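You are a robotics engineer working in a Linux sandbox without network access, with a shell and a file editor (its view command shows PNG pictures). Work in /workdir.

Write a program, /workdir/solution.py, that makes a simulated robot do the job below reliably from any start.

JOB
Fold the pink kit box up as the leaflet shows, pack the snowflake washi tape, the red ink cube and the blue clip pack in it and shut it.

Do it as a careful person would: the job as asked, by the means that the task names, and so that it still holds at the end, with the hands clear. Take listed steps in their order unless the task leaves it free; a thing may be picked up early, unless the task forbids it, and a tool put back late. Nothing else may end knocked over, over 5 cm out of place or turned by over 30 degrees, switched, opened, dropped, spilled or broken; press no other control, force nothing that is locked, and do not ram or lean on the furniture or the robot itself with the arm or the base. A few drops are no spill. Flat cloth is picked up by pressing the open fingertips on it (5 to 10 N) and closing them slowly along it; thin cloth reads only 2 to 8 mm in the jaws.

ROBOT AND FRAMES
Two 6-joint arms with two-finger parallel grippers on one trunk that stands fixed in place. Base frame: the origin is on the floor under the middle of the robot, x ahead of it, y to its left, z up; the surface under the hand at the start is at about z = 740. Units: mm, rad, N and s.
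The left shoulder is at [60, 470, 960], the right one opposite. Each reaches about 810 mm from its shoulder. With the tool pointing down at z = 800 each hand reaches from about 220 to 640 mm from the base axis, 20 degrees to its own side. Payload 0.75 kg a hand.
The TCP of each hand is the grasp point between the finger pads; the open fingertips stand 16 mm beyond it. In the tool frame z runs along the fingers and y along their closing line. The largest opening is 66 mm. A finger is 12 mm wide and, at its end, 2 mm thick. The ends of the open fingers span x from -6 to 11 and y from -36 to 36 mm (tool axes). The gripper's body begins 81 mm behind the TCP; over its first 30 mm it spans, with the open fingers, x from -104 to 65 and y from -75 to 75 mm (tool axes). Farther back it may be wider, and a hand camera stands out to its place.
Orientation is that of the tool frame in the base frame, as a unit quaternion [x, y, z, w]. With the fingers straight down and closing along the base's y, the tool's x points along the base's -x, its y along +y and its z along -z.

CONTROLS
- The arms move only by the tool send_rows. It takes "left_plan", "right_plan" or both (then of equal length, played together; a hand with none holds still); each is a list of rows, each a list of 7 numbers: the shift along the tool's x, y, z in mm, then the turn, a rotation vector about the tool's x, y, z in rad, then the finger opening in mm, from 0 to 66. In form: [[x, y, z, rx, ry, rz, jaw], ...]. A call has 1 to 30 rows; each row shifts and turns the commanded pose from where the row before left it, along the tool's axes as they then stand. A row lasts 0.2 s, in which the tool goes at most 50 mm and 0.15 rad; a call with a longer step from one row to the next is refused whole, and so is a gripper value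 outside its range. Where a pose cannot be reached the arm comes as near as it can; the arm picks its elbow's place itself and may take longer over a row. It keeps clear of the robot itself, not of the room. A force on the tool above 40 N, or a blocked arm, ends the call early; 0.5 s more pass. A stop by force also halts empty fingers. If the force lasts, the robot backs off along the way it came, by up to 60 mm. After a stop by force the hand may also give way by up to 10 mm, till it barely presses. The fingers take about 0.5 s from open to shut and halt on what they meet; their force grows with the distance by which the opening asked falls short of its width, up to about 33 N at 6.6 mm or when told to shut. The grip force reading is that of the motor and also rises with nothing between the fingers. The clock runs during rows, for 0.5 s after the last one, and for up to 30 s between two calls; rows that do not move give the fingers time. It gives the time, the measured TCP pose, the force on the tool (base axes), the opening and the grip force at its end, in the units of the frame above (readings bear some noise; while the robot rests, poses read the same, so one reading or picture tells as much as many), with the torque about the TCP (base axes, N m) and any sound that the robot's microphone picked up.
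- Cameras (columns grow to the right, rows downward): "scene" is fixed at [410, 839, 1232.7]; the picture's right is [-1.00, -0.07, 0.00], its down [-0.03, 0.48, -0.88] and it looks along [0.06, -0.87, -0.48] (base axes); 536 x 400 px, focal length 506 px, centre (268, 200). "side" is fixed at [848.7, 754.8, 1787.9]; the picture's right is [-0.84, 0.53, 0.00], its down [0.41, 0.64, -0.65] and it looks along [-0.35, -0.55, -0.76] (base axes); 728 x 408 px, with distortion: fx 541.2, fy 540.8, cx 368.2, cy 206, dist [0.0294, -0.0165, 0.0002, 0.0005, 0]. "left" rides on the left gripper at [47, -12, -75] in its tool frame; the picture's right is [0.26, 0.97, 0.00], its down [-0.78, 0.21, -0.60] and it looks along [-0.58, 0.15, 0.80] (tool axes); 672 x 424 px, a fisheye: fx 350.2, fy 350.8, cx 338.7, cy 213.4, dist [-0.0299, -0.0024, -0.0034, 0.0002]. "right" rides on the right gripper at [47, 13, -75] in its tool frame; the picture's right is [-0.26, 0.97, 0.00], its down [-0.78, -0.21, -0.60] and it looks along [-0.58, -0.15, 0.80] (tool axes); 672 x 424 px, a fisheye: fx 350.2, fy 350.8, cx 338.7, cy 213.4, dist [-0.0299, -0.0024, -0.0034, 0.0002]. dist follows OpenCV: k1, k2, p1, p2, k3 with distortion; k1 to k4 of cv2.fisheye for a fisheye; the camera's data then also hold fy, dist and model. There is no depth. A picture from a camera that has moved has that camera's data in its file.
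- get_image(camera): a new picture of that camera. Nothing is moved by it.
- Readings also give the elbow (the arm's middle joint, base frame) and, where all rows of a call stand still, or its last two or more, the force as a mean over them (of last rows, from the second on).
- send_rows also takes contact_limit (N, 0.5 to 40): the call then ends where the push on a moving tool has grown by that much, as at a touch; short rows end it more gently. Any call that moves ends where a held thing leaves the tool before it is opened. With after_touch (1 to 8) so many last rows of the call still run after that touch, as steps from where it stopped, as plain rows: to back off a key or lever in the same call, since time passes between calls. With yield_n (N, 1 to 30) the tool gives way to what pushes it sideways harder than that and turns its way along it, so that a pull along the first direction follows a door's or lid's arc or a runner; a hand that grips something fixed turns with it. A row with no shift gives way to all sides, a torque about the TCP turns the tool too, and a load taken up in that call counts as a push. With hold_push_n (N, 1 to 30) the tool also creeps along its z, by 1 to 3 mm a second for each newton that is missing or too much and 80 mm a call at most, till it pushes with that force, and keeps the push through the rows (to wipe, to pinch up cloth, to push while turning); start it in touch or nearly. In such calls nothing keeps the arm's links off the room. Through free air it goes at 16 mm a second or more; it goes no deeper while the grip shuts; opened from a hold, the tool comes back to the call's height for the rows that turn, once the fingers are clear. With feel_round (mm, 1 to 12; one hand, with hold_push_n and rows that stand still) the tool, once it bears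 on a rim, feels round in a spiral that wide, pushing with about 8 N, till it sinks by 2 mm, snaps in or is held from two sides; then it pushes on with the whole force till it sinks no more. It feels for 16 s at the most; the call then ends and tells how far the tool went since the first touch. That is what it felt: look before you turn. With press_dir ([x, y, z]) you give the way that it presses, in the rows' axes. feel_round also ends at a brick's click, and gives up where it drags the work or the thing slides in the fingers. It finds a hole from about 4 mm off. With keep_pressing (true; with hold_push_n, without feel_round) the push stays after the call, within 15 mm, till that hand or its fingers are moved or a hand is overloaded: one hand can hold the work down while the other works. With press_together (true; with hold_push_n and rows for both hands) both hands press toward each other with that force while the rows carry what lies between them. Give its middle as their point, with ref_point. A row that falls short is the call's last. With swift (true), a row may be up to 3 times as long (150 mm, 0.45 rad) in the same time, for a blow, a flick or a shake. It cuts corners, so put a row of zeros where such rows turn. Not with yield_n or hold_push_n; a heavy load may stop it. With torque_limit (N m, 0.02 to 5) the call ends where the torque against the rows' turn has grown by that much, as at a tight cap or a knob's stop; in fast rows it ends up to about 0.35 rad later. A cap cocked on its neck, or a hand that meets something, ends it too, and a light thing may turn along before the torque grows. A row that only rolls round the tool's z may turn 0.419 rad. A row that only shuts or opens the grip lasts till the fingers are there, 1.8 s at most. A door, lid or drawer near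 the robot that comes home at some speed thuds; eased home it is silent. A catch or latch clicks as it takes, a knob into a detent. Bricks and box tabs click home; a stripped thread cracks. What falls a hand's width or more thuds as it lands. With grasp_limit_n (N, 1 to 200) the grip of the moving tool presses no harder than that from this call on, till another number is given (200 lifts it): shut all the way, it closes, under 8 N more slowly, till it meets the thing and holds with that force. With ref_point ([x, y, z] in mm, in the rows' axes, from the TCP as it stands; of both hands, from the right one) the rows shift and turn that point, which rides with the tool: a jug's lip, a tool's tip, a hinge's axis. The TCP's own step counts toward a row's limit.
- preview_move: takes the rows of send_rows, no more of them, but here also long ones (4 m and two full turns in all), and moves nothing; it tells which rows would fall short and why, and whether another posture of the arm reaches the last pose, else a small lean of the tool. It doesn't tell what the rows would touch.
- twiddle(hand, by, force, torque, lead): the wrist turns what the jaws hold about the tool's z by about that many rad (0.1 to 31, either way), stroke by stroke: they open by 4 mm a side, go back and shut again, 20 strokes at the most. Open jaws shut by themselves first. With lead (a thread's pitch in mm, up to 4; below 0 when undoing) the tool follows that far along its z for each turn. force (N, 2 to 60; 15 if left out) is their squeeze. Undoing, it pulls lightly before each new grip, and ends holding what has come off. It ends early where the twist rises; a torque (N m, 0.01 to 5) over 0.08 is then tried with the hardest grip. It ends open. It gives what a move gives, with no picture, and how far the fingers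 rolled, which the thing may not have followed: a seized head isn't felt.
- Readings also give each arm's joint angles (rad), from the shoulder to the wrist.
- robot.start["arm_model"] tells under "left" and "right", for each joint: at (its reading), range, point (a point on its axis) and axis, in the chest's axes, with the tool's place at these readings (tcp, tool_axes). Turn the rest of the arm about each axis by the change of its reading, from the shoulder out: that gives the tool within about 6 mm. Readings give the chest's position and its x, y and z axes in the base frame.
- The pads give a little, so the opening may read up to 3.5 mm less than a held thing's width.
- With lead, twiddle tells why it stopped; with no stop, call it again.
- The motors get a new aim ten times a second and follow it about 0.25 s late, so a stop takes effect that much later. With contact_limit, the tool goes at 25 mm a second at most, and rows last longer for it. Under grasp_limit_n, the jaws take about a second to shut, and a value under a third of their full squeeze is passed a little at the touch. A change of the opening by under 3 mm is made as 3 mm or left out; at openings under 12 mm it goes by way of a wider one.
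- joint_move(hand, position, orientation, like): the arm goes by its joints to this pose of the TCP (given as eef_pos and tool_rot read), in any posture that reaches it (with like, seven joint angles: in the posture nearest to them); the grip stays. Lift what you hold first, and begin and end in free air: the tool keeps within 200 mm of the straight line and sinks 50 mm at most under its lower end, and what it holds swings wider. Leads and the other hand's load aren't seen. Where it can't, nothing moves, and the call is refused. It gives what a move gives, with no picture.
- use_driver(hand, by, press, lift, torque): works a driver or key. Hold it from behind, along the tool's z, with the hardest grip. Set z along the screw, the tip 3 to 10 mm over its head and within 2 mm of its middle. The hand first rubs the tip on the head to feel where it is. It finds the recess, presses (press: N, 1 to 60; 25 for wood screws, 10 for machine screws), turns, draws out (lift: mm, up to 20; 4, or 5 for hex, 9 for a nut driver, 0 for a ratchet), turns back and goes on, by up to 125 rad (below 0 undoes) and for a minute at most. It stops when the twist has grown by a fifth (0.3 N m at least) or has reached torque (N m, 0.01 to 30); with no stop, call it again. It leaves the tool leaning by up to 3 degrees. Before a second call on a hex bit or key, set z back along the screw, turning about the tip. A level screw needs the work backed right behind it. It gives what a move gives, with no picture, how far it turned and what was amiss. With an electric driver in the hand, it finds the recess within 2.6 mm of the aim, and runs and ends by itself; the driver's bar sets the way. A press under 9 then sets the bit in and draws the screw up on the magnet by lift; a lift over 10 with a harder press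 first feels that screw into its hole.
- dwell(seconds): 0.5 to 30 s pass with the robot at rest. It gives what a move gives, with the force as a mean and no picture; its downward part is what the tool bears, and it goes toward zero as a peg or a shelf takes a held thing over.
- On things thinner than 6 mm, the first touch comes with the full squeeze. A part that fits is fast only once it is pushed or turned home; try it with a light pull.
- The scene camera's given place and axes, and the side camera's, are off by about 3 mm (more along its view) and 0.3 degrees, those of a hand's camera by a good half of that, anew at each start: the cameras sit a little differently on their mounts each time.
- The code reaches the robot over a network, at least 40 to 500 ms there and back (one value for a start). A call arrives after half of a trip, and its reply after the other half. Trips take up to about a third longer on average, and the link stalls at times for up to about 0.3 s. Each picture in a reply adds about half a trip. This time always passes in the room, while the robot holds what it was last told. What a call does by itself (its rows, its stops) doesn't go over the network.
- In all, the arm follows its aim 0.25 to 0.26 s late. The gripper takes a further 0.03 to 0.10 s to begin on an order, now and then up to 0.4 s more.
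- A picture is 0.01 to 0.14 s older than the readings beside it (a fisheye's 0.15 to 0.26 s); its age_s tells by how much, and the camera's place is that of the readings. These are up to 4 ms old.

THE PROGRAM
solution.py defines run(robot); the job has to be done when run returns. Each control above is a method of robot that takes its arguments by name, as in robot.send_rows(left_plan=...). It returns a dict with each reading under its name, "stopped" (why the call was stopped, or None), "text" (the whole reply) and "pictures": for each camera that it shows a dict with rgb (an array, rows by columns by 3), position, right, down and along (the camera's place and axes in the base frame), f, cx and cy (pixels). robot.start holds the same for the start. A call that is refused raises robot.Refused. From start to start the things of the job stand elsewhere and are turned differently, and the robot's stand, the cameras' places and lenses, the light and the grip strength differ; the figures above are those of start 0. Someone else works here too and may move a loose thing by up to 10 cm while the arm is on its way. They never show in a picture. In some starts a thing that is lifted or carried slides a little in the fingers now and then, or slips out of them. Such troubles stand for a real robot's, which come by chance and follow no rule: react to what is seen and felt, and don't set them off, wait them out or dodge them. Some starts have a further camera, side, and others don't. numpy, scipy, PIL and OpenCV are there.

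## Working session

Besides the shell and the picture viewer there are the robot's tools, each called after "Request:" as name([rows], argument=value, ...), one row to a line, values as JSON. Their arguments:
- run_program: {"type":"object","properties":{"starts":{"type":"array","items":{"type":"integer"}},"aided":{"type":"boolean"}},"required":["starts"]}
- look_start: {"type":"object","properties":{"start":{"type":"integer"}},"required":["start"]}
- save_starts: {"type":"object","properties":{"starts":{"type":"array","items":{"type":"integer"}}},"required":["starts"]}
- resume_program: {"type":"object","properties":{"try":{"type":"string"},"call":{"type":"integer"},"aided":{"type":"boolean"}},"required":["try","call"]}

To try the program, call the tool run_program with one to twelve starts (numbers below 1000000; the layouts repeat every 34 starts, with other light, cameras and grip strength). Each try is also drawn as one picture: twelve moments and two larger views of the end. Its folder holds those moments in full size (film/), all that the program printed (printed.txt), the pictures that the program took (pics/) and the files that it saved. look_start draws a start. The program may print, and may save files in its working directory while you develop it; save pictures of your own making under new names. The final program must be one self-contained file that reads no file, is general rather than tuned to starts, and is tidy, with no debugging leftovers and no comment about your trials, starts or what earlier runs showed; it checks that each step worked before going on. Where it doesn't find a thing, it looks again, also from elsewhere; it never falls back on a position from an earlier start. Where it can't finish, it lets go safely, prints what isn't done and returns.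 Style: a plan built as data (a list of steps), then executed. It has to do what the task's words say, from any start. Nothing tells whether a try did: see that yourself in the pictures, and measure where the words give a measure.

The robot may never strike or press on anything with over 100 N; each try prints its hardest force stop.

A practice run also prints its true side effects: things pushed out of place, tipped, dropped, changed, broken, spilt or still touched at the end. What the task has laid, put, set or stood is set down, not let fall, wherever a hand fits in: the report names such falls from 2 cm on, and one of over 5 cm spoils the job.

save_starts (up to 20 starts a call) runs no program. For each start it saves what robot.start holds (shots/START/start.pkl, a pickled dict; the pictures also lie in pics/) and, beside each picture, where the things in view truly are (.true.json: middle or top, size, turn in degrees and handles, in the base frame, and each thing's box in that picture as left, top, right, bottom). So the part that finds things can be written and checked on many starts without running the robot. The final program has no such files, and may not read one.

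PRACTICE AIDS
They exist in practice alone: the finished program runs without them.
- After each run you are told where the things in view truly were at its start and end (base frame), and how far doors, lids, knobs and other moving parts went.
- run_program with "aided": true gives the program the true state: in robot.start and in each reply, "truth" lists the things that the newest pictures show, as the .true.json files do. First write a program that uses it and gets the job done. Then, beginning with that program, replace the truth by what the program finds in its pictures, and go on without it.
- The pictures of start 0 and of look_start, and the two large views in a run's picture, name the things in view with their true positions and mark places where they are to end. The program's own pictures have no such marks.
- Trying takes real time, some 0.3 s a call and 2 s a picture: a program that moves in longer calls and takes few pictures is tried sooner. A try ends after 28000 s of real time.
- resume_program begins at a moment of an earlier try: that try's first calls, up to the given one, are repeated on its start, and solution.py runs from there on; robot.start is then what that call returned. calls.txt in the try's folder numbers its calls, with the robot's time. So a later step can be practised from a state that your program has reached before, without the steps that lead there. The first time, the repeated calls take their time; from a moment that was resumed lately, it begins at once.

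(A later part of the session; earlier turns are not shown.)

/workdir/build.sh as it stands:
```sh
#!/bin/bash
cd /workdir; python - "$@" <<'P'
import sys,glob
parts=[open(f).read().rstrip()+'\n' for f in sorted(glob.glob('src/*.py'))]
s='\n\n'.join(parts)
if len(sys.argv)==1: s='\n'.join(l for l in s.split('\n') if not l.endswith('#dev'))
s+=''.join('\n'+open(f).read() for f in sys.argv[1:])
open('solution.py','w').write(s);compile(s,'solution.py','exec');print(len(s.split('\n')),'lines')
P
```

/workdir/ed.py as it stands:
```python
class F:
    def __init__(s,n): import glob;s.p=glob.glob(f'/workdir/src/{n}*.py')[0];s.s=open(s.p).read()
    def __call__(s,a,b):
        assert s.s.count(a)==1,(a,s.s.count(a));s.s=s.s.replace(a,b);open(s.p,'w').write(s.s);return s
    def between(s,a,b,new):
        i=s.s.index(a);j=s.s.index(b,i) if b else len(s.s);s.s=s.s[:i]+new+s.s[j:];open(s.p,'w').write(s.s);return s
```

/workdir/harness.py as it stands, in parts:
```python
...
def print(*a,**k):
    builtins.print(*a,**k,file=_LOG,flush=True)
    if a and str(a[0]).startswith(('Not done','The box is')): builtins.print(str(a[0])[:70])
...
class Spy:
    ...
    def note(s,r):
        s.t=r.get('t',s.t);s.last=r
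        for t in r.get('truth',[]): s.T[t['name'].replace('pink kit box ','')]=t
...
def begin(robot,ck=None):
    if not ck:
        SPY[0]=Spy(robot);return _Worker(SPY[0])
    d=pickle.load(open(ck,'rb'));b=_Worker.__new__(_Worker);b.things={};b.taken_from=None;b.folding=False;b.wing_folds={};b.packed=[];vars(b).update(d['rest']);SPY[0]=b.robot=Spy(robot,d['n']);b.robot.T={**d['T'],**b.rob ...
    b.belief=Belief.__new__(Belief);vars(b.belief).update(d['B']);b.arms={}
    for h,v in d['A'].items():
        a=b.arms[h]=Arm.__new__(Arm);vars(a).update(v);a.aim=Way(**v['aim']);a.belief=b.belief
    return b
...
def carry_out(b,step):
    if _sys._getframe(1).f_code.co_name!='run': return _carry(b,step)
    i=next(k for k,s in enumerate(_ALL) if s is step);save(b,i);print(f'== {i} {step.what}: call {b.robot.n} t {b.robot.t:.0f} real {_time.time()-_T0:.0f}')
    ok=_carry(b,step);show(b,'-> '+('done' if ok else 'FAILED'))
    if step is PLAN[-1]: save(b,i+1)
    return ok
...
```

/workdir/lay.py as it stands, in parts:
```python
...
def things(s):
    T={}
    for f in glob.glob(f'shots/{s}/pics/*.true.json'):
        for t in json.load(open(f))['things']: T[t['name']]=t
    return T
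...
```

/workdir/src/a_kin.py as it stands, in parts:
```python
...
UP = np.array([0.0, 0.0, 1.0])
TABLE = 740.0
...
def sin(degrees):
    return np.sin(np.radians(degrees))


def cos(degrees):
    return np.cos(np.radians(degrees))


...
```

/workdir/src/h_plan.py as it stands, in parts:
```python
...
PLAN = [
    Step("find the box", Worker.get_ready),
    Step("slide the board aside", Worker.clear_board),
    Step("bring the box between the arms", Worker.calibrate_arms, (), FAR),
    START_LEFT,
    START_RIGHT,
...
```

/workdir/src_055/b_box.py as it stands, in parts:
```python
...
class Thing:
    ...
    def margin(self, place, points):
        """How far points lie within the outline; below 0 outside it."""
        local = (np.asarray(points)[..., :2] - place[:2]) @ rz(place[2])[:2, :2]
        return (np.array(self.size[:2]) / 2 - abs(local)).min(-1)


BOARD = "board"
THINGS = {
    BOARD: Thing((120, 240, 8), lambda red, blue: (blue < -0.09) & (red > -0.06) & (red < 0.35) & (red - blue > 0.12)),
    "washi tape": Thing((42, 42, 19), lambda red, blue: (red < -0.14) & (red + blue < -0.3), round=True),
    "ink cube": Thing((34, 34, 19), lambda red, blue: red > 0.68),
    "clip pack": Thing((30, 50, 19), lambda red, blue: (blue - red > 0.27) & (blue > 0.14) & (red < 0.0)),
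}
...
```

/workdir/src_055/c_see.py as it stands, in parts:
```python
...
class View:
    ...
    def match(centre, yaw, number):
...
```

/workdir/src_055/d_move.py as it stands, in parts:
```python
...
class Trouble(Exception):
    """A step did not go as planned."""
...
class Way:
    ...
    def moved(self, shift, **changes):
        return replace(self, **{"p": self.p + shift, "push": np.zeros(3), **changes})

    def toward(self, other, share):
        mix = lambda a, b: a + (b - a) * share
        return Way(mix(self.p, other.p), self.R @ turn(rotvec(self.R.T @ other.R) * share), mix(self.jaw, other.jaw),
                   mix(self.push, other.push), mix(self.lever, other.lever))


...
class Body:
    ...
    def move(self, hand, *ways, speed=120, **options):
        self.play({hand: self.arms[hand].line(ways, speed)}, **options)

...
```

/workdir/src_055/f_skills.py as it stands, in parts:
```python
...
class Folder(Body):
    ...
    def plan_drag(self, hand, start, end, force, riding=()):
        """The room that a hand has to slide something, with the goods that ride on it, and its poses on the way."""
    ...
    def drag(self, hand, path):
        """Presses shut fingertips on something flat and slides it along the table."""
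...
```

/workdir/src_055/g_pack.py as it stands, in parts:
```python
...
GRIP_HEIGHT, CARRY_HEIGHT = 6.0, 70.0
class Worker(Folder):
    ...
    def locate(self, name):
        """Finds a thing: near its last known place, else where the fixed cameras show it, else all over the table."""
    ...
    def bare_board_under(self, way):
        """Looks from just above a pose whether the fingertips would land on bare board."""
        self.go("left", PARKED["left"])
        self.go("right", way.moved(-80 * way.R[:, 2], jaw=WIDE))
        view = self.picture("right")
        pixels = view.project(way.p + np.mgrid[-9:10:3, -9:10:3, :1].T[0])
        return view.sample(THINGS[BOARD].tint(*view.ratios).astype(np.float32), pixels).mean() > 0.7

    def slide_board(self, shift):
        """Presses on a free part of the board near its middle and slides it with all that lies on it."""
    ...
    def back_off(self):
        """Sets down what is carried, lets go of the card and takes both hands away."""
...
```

Request:
run_program(starts=[101,9,48], aided=true)

```text
start 101: the program ran to its end; ended at 417 s after 180 calls; force stops 0; side effects: none; picture: runs/056_start101/film.png
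truly, at the start (base frame, mm): pink kit box middle [430.0, 293.0, 741.0], turned -99.0 degrees; snowflake washi tape middle [507.0, 57.0, 757.0], turned -8.0 degrees; pink kit box inside top [431.0, 293.0, 743.0], turned -99.0 degrees; red ink cube middle [481.0, -18.0, 757.0], turned 160.0 degrees; blue clip pack middle [434.0, -81.0, 757.0], turned 146.0 degrees; pink kit box front wall middle [341.0, 307.0, 741.0], turned to -0.0 degrees (shut 90.0, open 0.0); pink kit box right side middle [414.0, 194.0, 741.0], turned to -0.0 degrees (shut 90.0, open 0.0); pink kit box right front ear middle [323.0, 208.0, 741.0], turned to -0.0 degrees (shut 90.0, open 0.0); pink kit box wall top middle [314.0, 311.0, 741.0], turned to -0.0 degrees (shut 90.0, open 0.0); pink kit box inner wall middle [288.0, 315.0, 741.0], turned to 0.0 degrees (shut 90.0, open 0.0); pink kit box back wall middle [519.0, 279.0, 741.0], turned to -0.0 degrees (shut 90.0, open 0.0); pink kit box right back ear middle [503.0, 180.0, 741.0], turned to 0.0 degrees (shut 90.0, open 0.0); pink kit box left side middle [445.0, 392.0, 741.0], turned to -0.0 degrees (shut 90.0, open 0.0); pink kit box left front ear middle [354.0, 406.0, 741.0], turned to -0.0 degrees (shut 90.0, open 0.0); goods board middle [474.0, -14.0, 744.0], turned 152.0 degrees; pink kit box left back ear middle [534.0, 378.0, 741.0], turned to 0.0 degrees (shut 90.0, open 0.0)
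truly, at the end (base frame, mm): pink kit box middle [430.0, 293.0, 741.0], turned -99.0 degrees; snowflake washi tape middle [517.0, 27.0, 757.0], turned -11.0 degrees; pink kit box inside top [431.0, 293.0, 743.0], turned -99.0 degrees; red ink cube middle [506.0, -22.0, 757.0], turned 131.0 degrees; blue clip pack middle [428.0, -122.0, 757.0], turned 134.0 degrees; pink kit box left front ear middle [354.0, 406.0, 741.0], turned to -0.0 degrees (shut 90.0, open 0.0); pink kit box inner wall middle [288.0, 315.0, 741.0], turned to 0.0 degrees (shut 90.0, open 0.0); pink kit box wall top middle [314.0, 311.0, 741.0], turned to -0.0 degrees (shut 90.0, open 0.0); pink kit box front wall middle [341.0, 307.0, 741.0], turned to -0.0 degrees (shut 90.0, open 0.0); goods board middle [479.0, -50.0, 744.0], turned 150.0 degrees; pink kit box left side middle [445.0, 392.0, 741.0], turned to -0.0 degrees (shut 90.0, open 0.0); pink kit box right front ear middle [323.0, 208.0, 741.0], turned to -0.0 degrees (shut 90.0, open 0.0); pink kit box left back ear middle [534.0, 378.0, 741.0], turned to 0.0 degrees (shut 90.0, open 0.0); pink kit box right side middle [414.0, 194.0, 741.0], turned to -0.0 degrees (shut 90.0, open 0.0); pink kit box back wall middle [519.0, 279.0, 741.0], turned to -0.0 degrees (shut 90.0, open 0.0); pink kit box right back ear middle [503.0, 180.0, 741.0], turned to 0.0 degrees (shut 90.0, open 0.0)
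truly, parts that move: pink kit box front wall turns from 90 (shut) to 0 (open) degrees: -0 at the start, -0 to -0 on the way, -0 at the end; pink kit box right side turns from 90 (shut) to 0 (open) degrees: -0 at the start, -0 to -0 on the way, -0 at the end; pink kit box right front ear turns from 90 (shut) to 0 (open) degrees: -0 at the start, -0 to -0 on the way, -0 at the end; pink kit box wall top turns from 90 (shut) to 0 (open) degrees: -0 at the start, -0 to -0 on the way, -0 at the end; pink kit box inner wall turns from 90 (shut) to 0 (open) degrees: 0 at the start, 0 to 0 on the way, 0 at the end; pink kit box back wall turns from 90 (shut) to 0 (open) degrees: -0 at the start, -0 to -0 on the way, -0 at the end; pink kit box right back ear turns from 90 (shut) to 0 (open) degrees: 0 at the start, 0 to 0 on the way, 0 at the end; pink kit box left side turns from 90 (shut) to 0 (open) degrees: -0 at the start, -0 to -0 on the way, -0 at the end

start 9: the program ran to its end; ended at 357 s after 182 calls; force stops 0; side effects: none; picture: runs/056_start9/film.png
truly, at the start (base frame, mm): pink kit box middle [387.0, 214.0, 741.0], turned -103.0 degrees; snowflake washi tape middle [306.0, -140.0, 757.0], turned 156.0 degrees; pink kit box inside top [388.0, 214.0, 743.0], turned -103.0 degrees; red ink cube middle [351.0, -75.0, 757.0], turned -36.0 degrees; blue clip pack middle [414.0, -27.0, 757.0], turned -50.0 degrees; pink kit box left side middle [409.0, 312.0, 741.0], turned to -0.0 degrees (shut 90.0, open 0.0); pink kit box back wall middle [474.0, 194.0, 741.0], turned to -0.0 degrees (shut 90.0, open 0.0); pink kit box left back ear middle [496.0, 291.0, 741.0], turned to 0.0 degrees (shut 90.0, open 0.0); pink kit box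 front wall middle [299.0, 234.0, 741.0], turned to -0.0 degrees (shut 90.0, open 0.0); pink kit box left front ear middle [319.0, 332.0, 741.0], turned to -0.0 degrees (shut 90.0, open 0.0); pink kit box right side middle [364.0, 116.0, 741.0], turned to -0.0 degrees (shut 90.0, open 0.0); pink kit box wall top middle [272.0, 240.0, 741.0], turned to -0.0 degrees (shut 90.0, open 0.0); pink kit box right back ear middle [451.0, 96.0, 741.0], turned to 0.0 degrees (shut 90.0, open 0.0); pink kit box lid middle [557.0, 174.0, 741.0], turned to -0.0 degrees (shut 90.0, open 0.0); pink kit box inner wall middle [247.0, 246.0, 741.0], turned to 0.0 degrees (shut 90.0, open 0.0); pink kit box left lid wing middle [580.0, 261.0, 741.0], turned to 0.0 degrees (shut 90.0, open 0.0)
truly, at the end (base frame, mm): pink kit box middle [387.0, 214.0, 741.0], turned -103.0 degrees; snowflake washi tape middle [318.0, -169.0, 757.0], turned 149.0 degrees; pink kit box inside top [388.0, 214.0, 743.0], turned -103.0 degrees; red ink cube middle [371.0, -109.0, 757.0], turned -46.0 degrees; blue clip pack middle [460.0, -49.0, 757.0], turned -74.0 degrees; pink kit box left front ear middle [319.0, 332.0, 741.0], turned to -0.0 degrees (shut 90.0, open 0.0); goods board middle [376.0, -119.0, 744.0], turned -54.0 degrees; pink kit box left side middle [409.0, 312.0, 741.0], turned to -0.0 degrees (shut 90.0, open 0.0); pink kit box wall top middle [272.0, 240.0, 741.0], turned to -0.0 degrees (shut 90.0, open 0.0); pink kit box inner wall middle [247.0, 246.0, 741.0], turned to 0.0 degrees (shut 90.0, open 0.0); pink kit box front wall middle [299.0, 234.0, 741.0], turned to -0.0 degrees (shut 90.0, open 0.0); pink kit box left back ear middle [496.0, 291.0, 741.0], turned to 0.0 degrees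 (shut 90.0, open 0.0); pink kit box right side middle [364.0, 116.0, 741.0], turned to -0.0 degrees (shut 90.0, open 0.0); pink kit box right front ear middle [274.0, 137.0, 741.0], turned to -0.0 degrees (shut 90.0, open 0.0); pink kit box back wall middle [474.0, 194.0, 741.0], turned to -0.0 degrees (shut 90.0, open 0.0); pink kit box right back ear middle [451.0, 96.0, 741.0], turned to 0.0 degrees (shut 90.0, open 0.0)
truly, parts that move: pink kit box left side turns from 90 (shut) to 0 (open) degrees: -0 at the start, -0 to -0 on the way, -0 at the end; pink kit box back wall turns from 90 (shut) to 0 (open) degrees: -0 at the start, -0 to -0 on the way, -0 at the end; pink kit box left back ear turns from 90 (shut) to 0 (open) degrees: 0 at the start, 0 to 0 on the way, 0 at the end; pink kit box front wall turns from 90 (shut) to 0 (open) degrees: -0 at the start, -0 to -0 on the way, -0 at the end; pink kit box left front ear turns from 90 (shut) to 0 (open) degrees: -0 at the start, -0 to -0 on the way, -0 at the end; pink kit box right side turns from 90 (shut) to 0 (open) degrees: -0 at the start, -0 to -0 on the way, -0 at the end; pink kit box wall top turns from 90 (shut) to 0 (open) degrees: -0 at the start, -0 to -0 on the way, -0 at the end; pink kit box right back ear turns from 90 (shut) to 0 (open) degrees: 0 at the start, 0 to 0 on the way, 0 at the end

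start 48: the program ran to its end; ended at 399 s after 182 calls; force stops 0; side effects: kb board was pushed out of place; picture: runs/056_start48/film.png
truly, at the start (base frame, mm): pink kit box middle [406.0, 180.0, 741.0], turned -28.0 degrees; snowflake washi tape middle [451.0, -68.0, 757.0], turned -65.0 degrees; pink kit box inside top [406.0, 181.0, 743.0], turned -28.0 degrees; red ink cube middle [374.0, -88.0, 757.0], turned 103.0 degrees; blue clip pack middle [296.0, -82.0, 757.0], turned 89.0 degrees; pink kit box front wall middle [363.0, 100.0, 741.0], turned to -0.0 degrees (shut 90.0, open 0.0); pink kit box left front ear middle [274.0, 146.0, 741.0], turned to -0.0 degrees (shut 90.0, open 0.0); pink kit box wall top middle [350.0, 77.0, 741.0], turned to -0.0 degrees (shut 90.0, open 0.0); pink kit box inner wall middle [338.0, 53.0, 741.0], turned to 0.0 degrees (shut 90.0, open 0.0); pink kit box left side middle [317.0, 227.0, 741.0], turned to -0.0 degrees (shut 90.0, open 0.0); pink kit box right front ear middle [450.0, 51.0, 741.0], turned to -0.0 degrees (shut 90.0, open 0.0); pink kit box right side middle [494.0, 132.0, 741.0], turned to -0.0 degrees (shut 90.0, open 0.0); pink kit box left back ear middle [360.0, 306.0, 741.0], turned to 0.0 degrees (shut 90.0, open 0.0); pink kit box back wall middle [448.0, 259.0, 741.0], turned to -0.0 degrees (shut 90.0, open 0.0); goods board middle [374.0, -80.0, 744.0], turned 95.0 degrees; pink kit box right back ear middle [536.0, 211.0, 741.0], turned to 0.0 degrees (shut 90.0, open 0.0)
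truly, at the end (base frame, mm): pink kit box middle [406.0, 180.0, 741.0], turned -28.0 degrees; snowflake washi tape middle [469.0, -177.0, 757.0], turned -47.0 degrees; pink kit box inside top [406.0, 181.0, 743.0], turned -28.0 degrees; red ink cube middle [427.0, -358.0, 749.0], turned 111.0 degrees; blue clip pack middle [326.0, -234.0, 757.0], turned 108.0 degrees; goods board middle [402.0, -217.0, 744.0], turned 114.0 degrees; pink kit box left lid wing middle [411.0, 379.0, 741.0], turned to 0.0 degrees (shut 90.0, open 0.0); pink kit box left back ear middle [360.0, 306.0, 741.0], turned to 0.0 degrees (shut 90.0, open 0.0); pink kit box left side middle [317.0, 227.0, 741.0], turned to -0.0 degrees (shut 90.0, open 0.0); pink kit box lid middle [489.0, 334.0, 741.0], turned to -0.0 degrees (shut 90.0, open 0.0); pink kit box back wall middle [448.0, 259.0, 741.0], turned to -0.0 degrees (shut 90.0, open 0.0); pink kit box lid flap middle [527.0, 405.0, 741.0], turned to 0.0 degrees (shut 90.0, open 0.0); pink kit box left front ear middle [274.0, 146.0, 741.0], turned to -0.0 degrees (shut 90.0, open 0.0); pink kit box inner wall middle [338.0, 53.0, 741.0], turned to 0.0 degrees (shut 90.0, open 0.0); pink kit box right lid wing middle [569.0, 294.0, 741.0], turned to 0.0 degrees (shut 90.0, open 0.0); pink kit box right back ear middle [536.0, 211.0, 741.0], turned to 0.0 degrees (shut 90.0, open 0.0)
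truly, parts that move: pink kit box front wall turns from 90 (shut) to 0 (open) degrees: -0 at the start, -0 to -0 on the way, -0 at the end; pink kit box left front ear turns from 90 (shut) to 0 (open) degrees: -0 at the start, -0 to -0 on the way, -0 at the end; pink kit box wall top turns from 90 (shut) to 0 (open) degrees: -0 at the start, -0 to -0 on the way, -0 at the end; pink kit box inner wall turns from 90 (shut) to 0 (open) degrees: 0 at the start, 0 to 0 on the way, 0 at the end; pink kit box left side turns from 90 (shut) to 0 (open) degrees: -0 at the start, -0 to -0 on the way, -0 at the end; pink kit box right front ear turns from 90 (shut) to 0 (open) degrees: -0 at the start, -0 to -0 on the way, -0 at the end; pink kit box right side turns from 90 (shut) to 0 (open) degrees: -0 at the start, -0 to -0 on the way, -0 at the end; pink kit box left back ear turns from 90 (shut) to 0 (open) degrees: 0 at the start, 0 to 0 on the way, 0 at the end
```

```bash
cd /workdir; for d in runs/056_*; do echo $d; grep "TRIAL\|Trace\|Error" $d/log.txt | cut -c1-170; done
```

```text
runs/056_start101
TRIAL -1 19 60 None z [0.13, 0.22, -0.97] 47/105 1.0 [[1.0, 7.0, 14.0], [2.0, 7.0, 14.0]]
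TRIAL -1 19 60 None z [0.26, -0.0, -0.97] 43/108 2.0 [[1.0, 7.0, 15.0], [2.0, 9.0, 14.0]]
TRIAL 1 19 60 None z [0.22, 0.13, -0.97] 38/94 0.0 [[-2.0, -8.0, 19.0], [-2.0, -9.0, 20.0]]
TRIAL -1 29 60 None z [0.0, 0.26, -0.97] 29/109 -1.0 [[3.0, 11.0, 25.0], [2.0, 10.0, 24.0]]
TRIAL 1 29 60 None z [0.13, 0.22, -0.97] 35/93 -2.0 [[-2.0, -10.0, 25.0], [-2.0, -11.0, 25.0]]
TRIAL -1 19 20 None z [0.0, 0.26, -0.97] 9/105 -1.0 [[2.0, 7.0, 13.0], [2.0, 7.0, 14.0]]
TRIAL 1 19 20 None z [0.0, 0.5, -0.87] 5/97 0.0 [[-1.0, -8.0, 18.0], [-1.0, -8.0, 18.0]]
TRIAL -1 19 150 None z [0.0, 0.26, -0.97] 79/105 1.0 [[2.0, 6.0, 14.0], [2.0, 7.0, 14.0]]
TRIAL 1 19 150 None z [0.0, 0.26, -0.97] 75/97 -2.0 [[-2.0, -8.0, 18.0], [-1.0, -8.0, 18.0]]
TRIAL -1 19 60 25 z [-0.0, 0.42, -0.91] 51/108 0.0 [[2.0, 6.0, 14.0], [3.0, 7.0, 14.0]]
TRIAL 1 (19, 60, 25) the fingertips did not land where they should
TRIAL -1 (19, 60, -25) the fingertips did not land where they should
TRIAL 1 19 60 -25 z [-0.0, 0.42, -0.91] 69/100 0.0 [[-1.0, -8.0, 18.0], [-2.0, -9.0, 18.0]]
runs/056_start48
TRIAL -1 19 60 None z [0.0, 0.0, -1.0] 86/104 -1.0 [[1.0, 6.0, 14.0], [1.0, 8.0, 12.0]]
TRIAL -1 19 60 None z [0.0, 0.0, -1.0] 83/102 0.0 [[2.0, 6.0, 13.0], [2.0, 7.0, 12.0]]
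TRIAL 1 19 60 None z [0.0, 0.0, -1.0] 75/93 0.0 [[-2.0, -9.0, 21.0], [-2.0, -9.0, 21.0]]
TRIAL -1 29 60 None z [0.0, 0.0, -1.0] 78/101 -1.0 [[2.0, 12.0, 24.0], [1.0, 12.0, 24.0]]
TRIAL 1 29 60 None z [0.0, 0.0, -1.0] 87/96 15.0 [[-1.0, -12.0, 26.0], [-1.0, -13.0, 27.0]]
TRIAL -1 19 20 None z [-0.22, -0.13, -0.97] 36/103 -3.0 [[1.0, 7.0, 15.0], [1.0, 8.0, 14.0]]
TRIAL 1 19 20 None z [-0.0, -0.26, -0.97] 3/89 1.0 [[-1.0, -8.0, 17.0], [-3.0, -12.0, 14.0]]
TRIAL -1 19 150 None z [-0.22, -0.13, -0.97] 88/99 -2.0 [[2.0, 8.0, 15.0], [2.0, 8.0, 17.0]]
TRIAL 1 19 150 None z [0.0, 0.0, -1.0] 88/97 0.0 [[-1.0, -10.0, 23.0], [-2.0, -9.0, 20.0]]
TRIAL -1 19 60 25 z [-0.0, 0.42, -0.91] 76/101 -1.0 [[2.0, 7.0, 14.0], [2.0, 7.0, 16.0]]
TRIAL 1 19 60 25 z [-0.0, -0.42, -0.91] 53/97 7.0 [[-1.0, -9.0, 21.0], [-2.0, -10.0, 20.0]]
TRIAL -1 19 60 -25 z [-0.0, -0.42, -0.91] 62/99 1.0 [[2.0, 7.0, 14.0], [0.0, 7.0, 14.0]]
TRIAL 1 19 60 -25 z [-0.0, 0.42, -0.91] 66/100 3.0 [[-2.0, -9.0, 20.0], [-1.0, -9.0, 18.0]]
runs/056_start9
TRIAL -1 19 60 None z [-0.26, 0.0, -0.97] 35/103 -1.0 [[1.0, 2.0, 7.0], [4.0, 8.0, 7.0]]
TRIAL -1 19 60 None z [0.0, 0.0, -1.0] 79/101 -4.0 [[2.0, 6.0, 13.0], [2.0, 6.0, 15.0]]
TRIAL 1 19 60 None z [-0.13, 0.22, -0.97] 54/98 0.0 [[-2.0, -9.0, 16.0], [-1.0, -9.0, 19.0]]
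TRIAL -1 29 60 None z [0.0, 0.0, -1.0] 81/104 -1.0 [[2.0, 9.0, 22.0], [3.0, 10.0, 23.0]]
TRIAL 1 29 60 None z [-0.26, 0.0, -0.97] 51/93 0.0 [[0.0, -11.0, 24.0], [-3.0, -12.0, 27.0]]
TRIAL -1 19 20 None z [-0.26, 0.0, -0.97] 12/104 -1.0 [[4.0, 6.0, 5.0], [2.0, 8.0, 7.0]]
TRIAL 1 19 20 None z [-0.13, 0.22, -0.97] 3/94 1.0 [[-1.0, -8.0, 18.0], [-1.0, -10.0, 19.0]]
TRIAL -1 19 150 None z [-0.26, 0.0, -0.97] 74/106 -6.0 [[4.0, 7.0, 12.0], [3.0, 5.0, 11.0]]
TRIAL 1 19 150 None z [-0.26, 0.0, -0.97] 78/97 1.0 [[-2.0, -8.0, 17.0], [-2.0, -8.0, 20.0]]
TRIAL -1 19 60 25 z [-0.0, 0.42, -0.91] 27/100 -1.0 [[1.0, 1.0, 2.0], [-0.0, 7.0, 7.0]]
TRIAL 1 19 60 25 z [-0.0, -0.42, -0.91] 58/93 1.0 [[-3.0, -10.0, 20.0], [-1.0, -10.0, 19.0]]
TRIAL -1 19 60 -25 z [-0.0, -0.42, -0.91] 34/102 -1.0 [[1.0, 7.0, 10.0], [0.0, 8.0, 4.0]]
TRIAL 1 19 60 -25 z [-0.0, 0.42, -0.91] 58/96 2.0 [[-0.0, -8.0, 16.0], [-1.0, -9.0, 19.0]]
```

```bash
cd /workdir; for f in runs/052_start25 runs/053_start40 runs/053_start41; do grep -h -A2 "passed its limit" $f/log.txt | grep While | cut -c1-120; done; python - <<'P'
import glob,re,numpy as np
def rz(a): a=np.radians(a);return np.array([[np.cos(a),-np.sin(a)],[np.sin(a),np.cos(a)]])
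for f in sorted(glob.glob('/workdir/runs/05[1-4]_start*/log.txt')):
    step=None;P=[];out=[]
    for l in open(f):
        m=re.match(r'== (\d+) ',l)
        if m: step=int(m[1])
        if step not in (2,3,4): continue
        m=re.search(r' drag:\d+ (.) (-?\d+),(-?\d+),(-?\d+) .*@(\S+)',l)
        if m: P.append((np.array(m.groups()[1:4],float),np.array(m[5].split(','),float)[:2]))
        elif P:
            b0=P[0][0];W=[b0[:2]+rz(b0[2])@p for _,p in P];b1=P[-1][0]
            slip=rz(b1[2]).T@(W[-1]-b1[:2])-P[0][1];out.append(f"{np.linalg.norm(slip):.0f}/{np.linalg.norm(W[-1]-W[0]):.0f}");P=[]
    print(f.split('/')[3],' '.join(out))
P
```

```text
While trying to start the right side: the move was stopped: stopped in row 5 (right hand): the force on the tool passed 
While trying to slide the board back: the move was stopped: stopped in row 3 (right hand): the force on the tool passed 
While trying to roll the inner wall over: the move was stopped: stopped in row 3 (right hand): the force on the tool pas
051_start15 24/291 8/61 3/25 4/73 2/25
051_start16 8/264 9/181 3/35 1/86
051_start17 88/231 10/197 19/176 1/54 1/22 3/86
051_start18 7/267 11/227 5/73 3/119
051_start19 5/200 4/32 3/91 1/21
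051_start20 8/267 9/224 8/135 3/55 3/89
051_start21 8/271 10/229 2/115 5/85 4/101
051_start22 11/267 11/207 2/63 3/117 2/26
051_start33 46/285 9/242 15/198 1/25 3/89
051_start4 8/200 12/139 1/76 2/22
051_start5 12/245 105/204 13/134 6/42 2/84 3/21
051_start9 114/279 37/346 23/254 13/143 7/42 4/33 2/92
052_start17 58/235 13/200 10/138 2/34 0/20 2/58 6/63 2/63 3/22
052_start23 14/309 22/304 9/198 8/89 4/89 1/33
052_start24 18/158 2/72
052_start25 29/268 6/229 16/176 6/38 12/120 0/0 0/0 12/145 2/29
052_start26 18/302 1/28 2/82 13/87 6/90
052_start27 18/152 1/36 2/77
052_start28 8/208 3/74 1/22 4/79
052_start30 14/158 2/59 1/70
052_start31 23/279 21/214 21/233 4/127 2/39 3/84 5/87 4/74
052_start32 12/280 7/200 13/237 5/112 1/50 1/24 2/74
053_start35 8/291 90/210 14/217 10/125 3/70 2/39 6/77 3/22
053_start36 14/223 16/239 13/102 5/51 2/72 1/23
053_start37 11/246 7/36 2/90 2/17
053_start38 9/200 10/138 7/78
053_start39 8/245 29/172 0/0 5/113 2/49 1/87
053_start40 13/214 6/55 1/75 2/23
053_start41 7/241 12/182 3/72 4/38 2/89 1/24
053_start42 31/220 15/63 12/91
053_start43 15/284 20/285 13/172 3/72 3/90
053_start44 132/273 46/342 82/319 7/105 3/47 3/76
054_start39 7/246 26/203 4/87 3/88
054_start40 12/215 7/65 5/48 2/138 3/23
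054_start42 29/219 12/52 8/76
054_start43 88/272 6/198 14/237 3/95 1/39 1/29 3/78
054_start45 6/266 8/158 2/90
054_start46 24/278 0/66 2/38 2/87 0/15
054_start47 17/278 61/277 24/270 15/164 3/23 8/99 10/107 5/36
054_start48 9/216 4/65 4/142 5/73
054_start49 37/294 11/75 3/86
054_start50 37/265 15/201 4/49 1/87
```

```bash
cd /workdir; python - <<'P'
from ed import F
f=F('f_')
f('''    def drag(self, hand, path):
''','''    def drag(self, hand, path, speed=60):
''')
f('''            self.move(hand, path[0].toward(path[-1], share).moved(6 * way + height * UP, push=pull), speed=60)
''','''            self.move(hand, path[0].toward(path[-1], share).moved(6 * way + height * UP, push=pull), speed=speed)
''')
g=F('g_')
g.between('    def slide_board','    def clear_board','''    def slide_board(self, shift):
        """Presses on a free part of the board near its middle and slides it one stroke with all that lies on it.
        The fingertips creep on the wood, so the stroke is brisk and they get room ahead."""
        place, riding, board = self.things[BOARD], self.riding(), THINGS[BOARD]
        shift = np.array([*shift, 0]) * min(1, STROKE / np.linalg.norm(shift))
        spots = np.array([(x, y, 0) for x in np.linspace(-42, 42, 7) for y in np.linspace(-60, 60, 9)]) @ rz(place[2]).T
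        spots += [*place[:2], TABLE + board.size[2]]
        creep = np.linspace(0, 0.3, 4)
        tracks = spots[:, None] + creep[:, None] * shift
        gaps = [50 * creep - THINGS[name].margin(self.things[name], tracks) for name in riding]
        free = np.minimum(np.min(gaps + [2 * board.margin(place, tracks)], (0, 2)), 28)
        start = spots[(free - np.linalg.norm(tracks[:, 1, :2] - place[:2], axis=1) / 8).argmax()]
        spare, path = self.plan_drag("right", start, start + shift, 19, riding)
        if spare < -12:
            raise Trouble("there is no room to slide the board")
        if self.bare_board_under(path[0]):
            self.drag("right", path, speed=200)
            self.note(BOARD, place + shift)
        self.locate(BOARD)

''')
g('''GRIP_HEIGHT, CARRY_HEIGHT = 6.0, 70.0
''','''GRIP_HEIGHT, CARRY_HEIGHT, STROKE = 6.0, 70.0, 190.0
''')
g('''        for _ in range(5):
            beyond =''','''        for _ in range(7):
            beyond =''')
g('''        for _ in range(5):
            shift = (self.board_home''','''        for _ in range(7):
            shift = (self.board_home''')
P
cat > x9.py <<'E'
def run(robot):
    b=begin(robot)
    for i in (0,1,26): carry_out(b,PLAN[i])
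    b.back_off()
E
cat > eff.py <<'E'
import glob,re,sys,numpy as np
for f in sorted(glob.glob(f'/workdir/runs/{sys.argv[1]}_start*/log.txt')):
    step=None;last=None;P=[];out={1:[],26:[]};Fz=[]
    for l in open(f):
        m=re.match(r'== (\d+) ',l)
        if m: step=int(m[1]);last=None;P=[]
        if step not in out: continue
        if l.startswith('While'): out[step].append(l.strip()[:90])
        if ' drag:' in l: P.append(np.array(re.search(r'@(\S+)',l)[1].split(','),float));Fz.append(float(re.search(r' F (\S+)',l)[1].split(',')[2]))
        if 'spot' in l and 'board' in l:
            m=re.search(r'\[(-?\d+), (-?\d+), 744\]',l)
            if m:
                p=np.array([m[1],m[2]],float)
                if P and last is not None: out[step].append(f"{np.linalg.norm(p-last):.0f}/{np.linalg.norm((P[-1]-P[0])[:2]):.0f}")
                last=p;P=[]
    print(f.split('/')[3],' '.join(out[1]),'|',' '.join(out[26]),'Fz',min(Fz,default=0),max(Fz,default=0))
E
(python dry.py -n 2 $(seq 0 16) > /tmp/a.txt & python dry.py -n 2 $(seq 17 33) > /tmp/b.txt; wait); cat /tmp/a.txt /tmp/b.txt | cut -c1-150 | grep "\["; ./build.sh harness.py x9.py
```

```text
2187 lines
```

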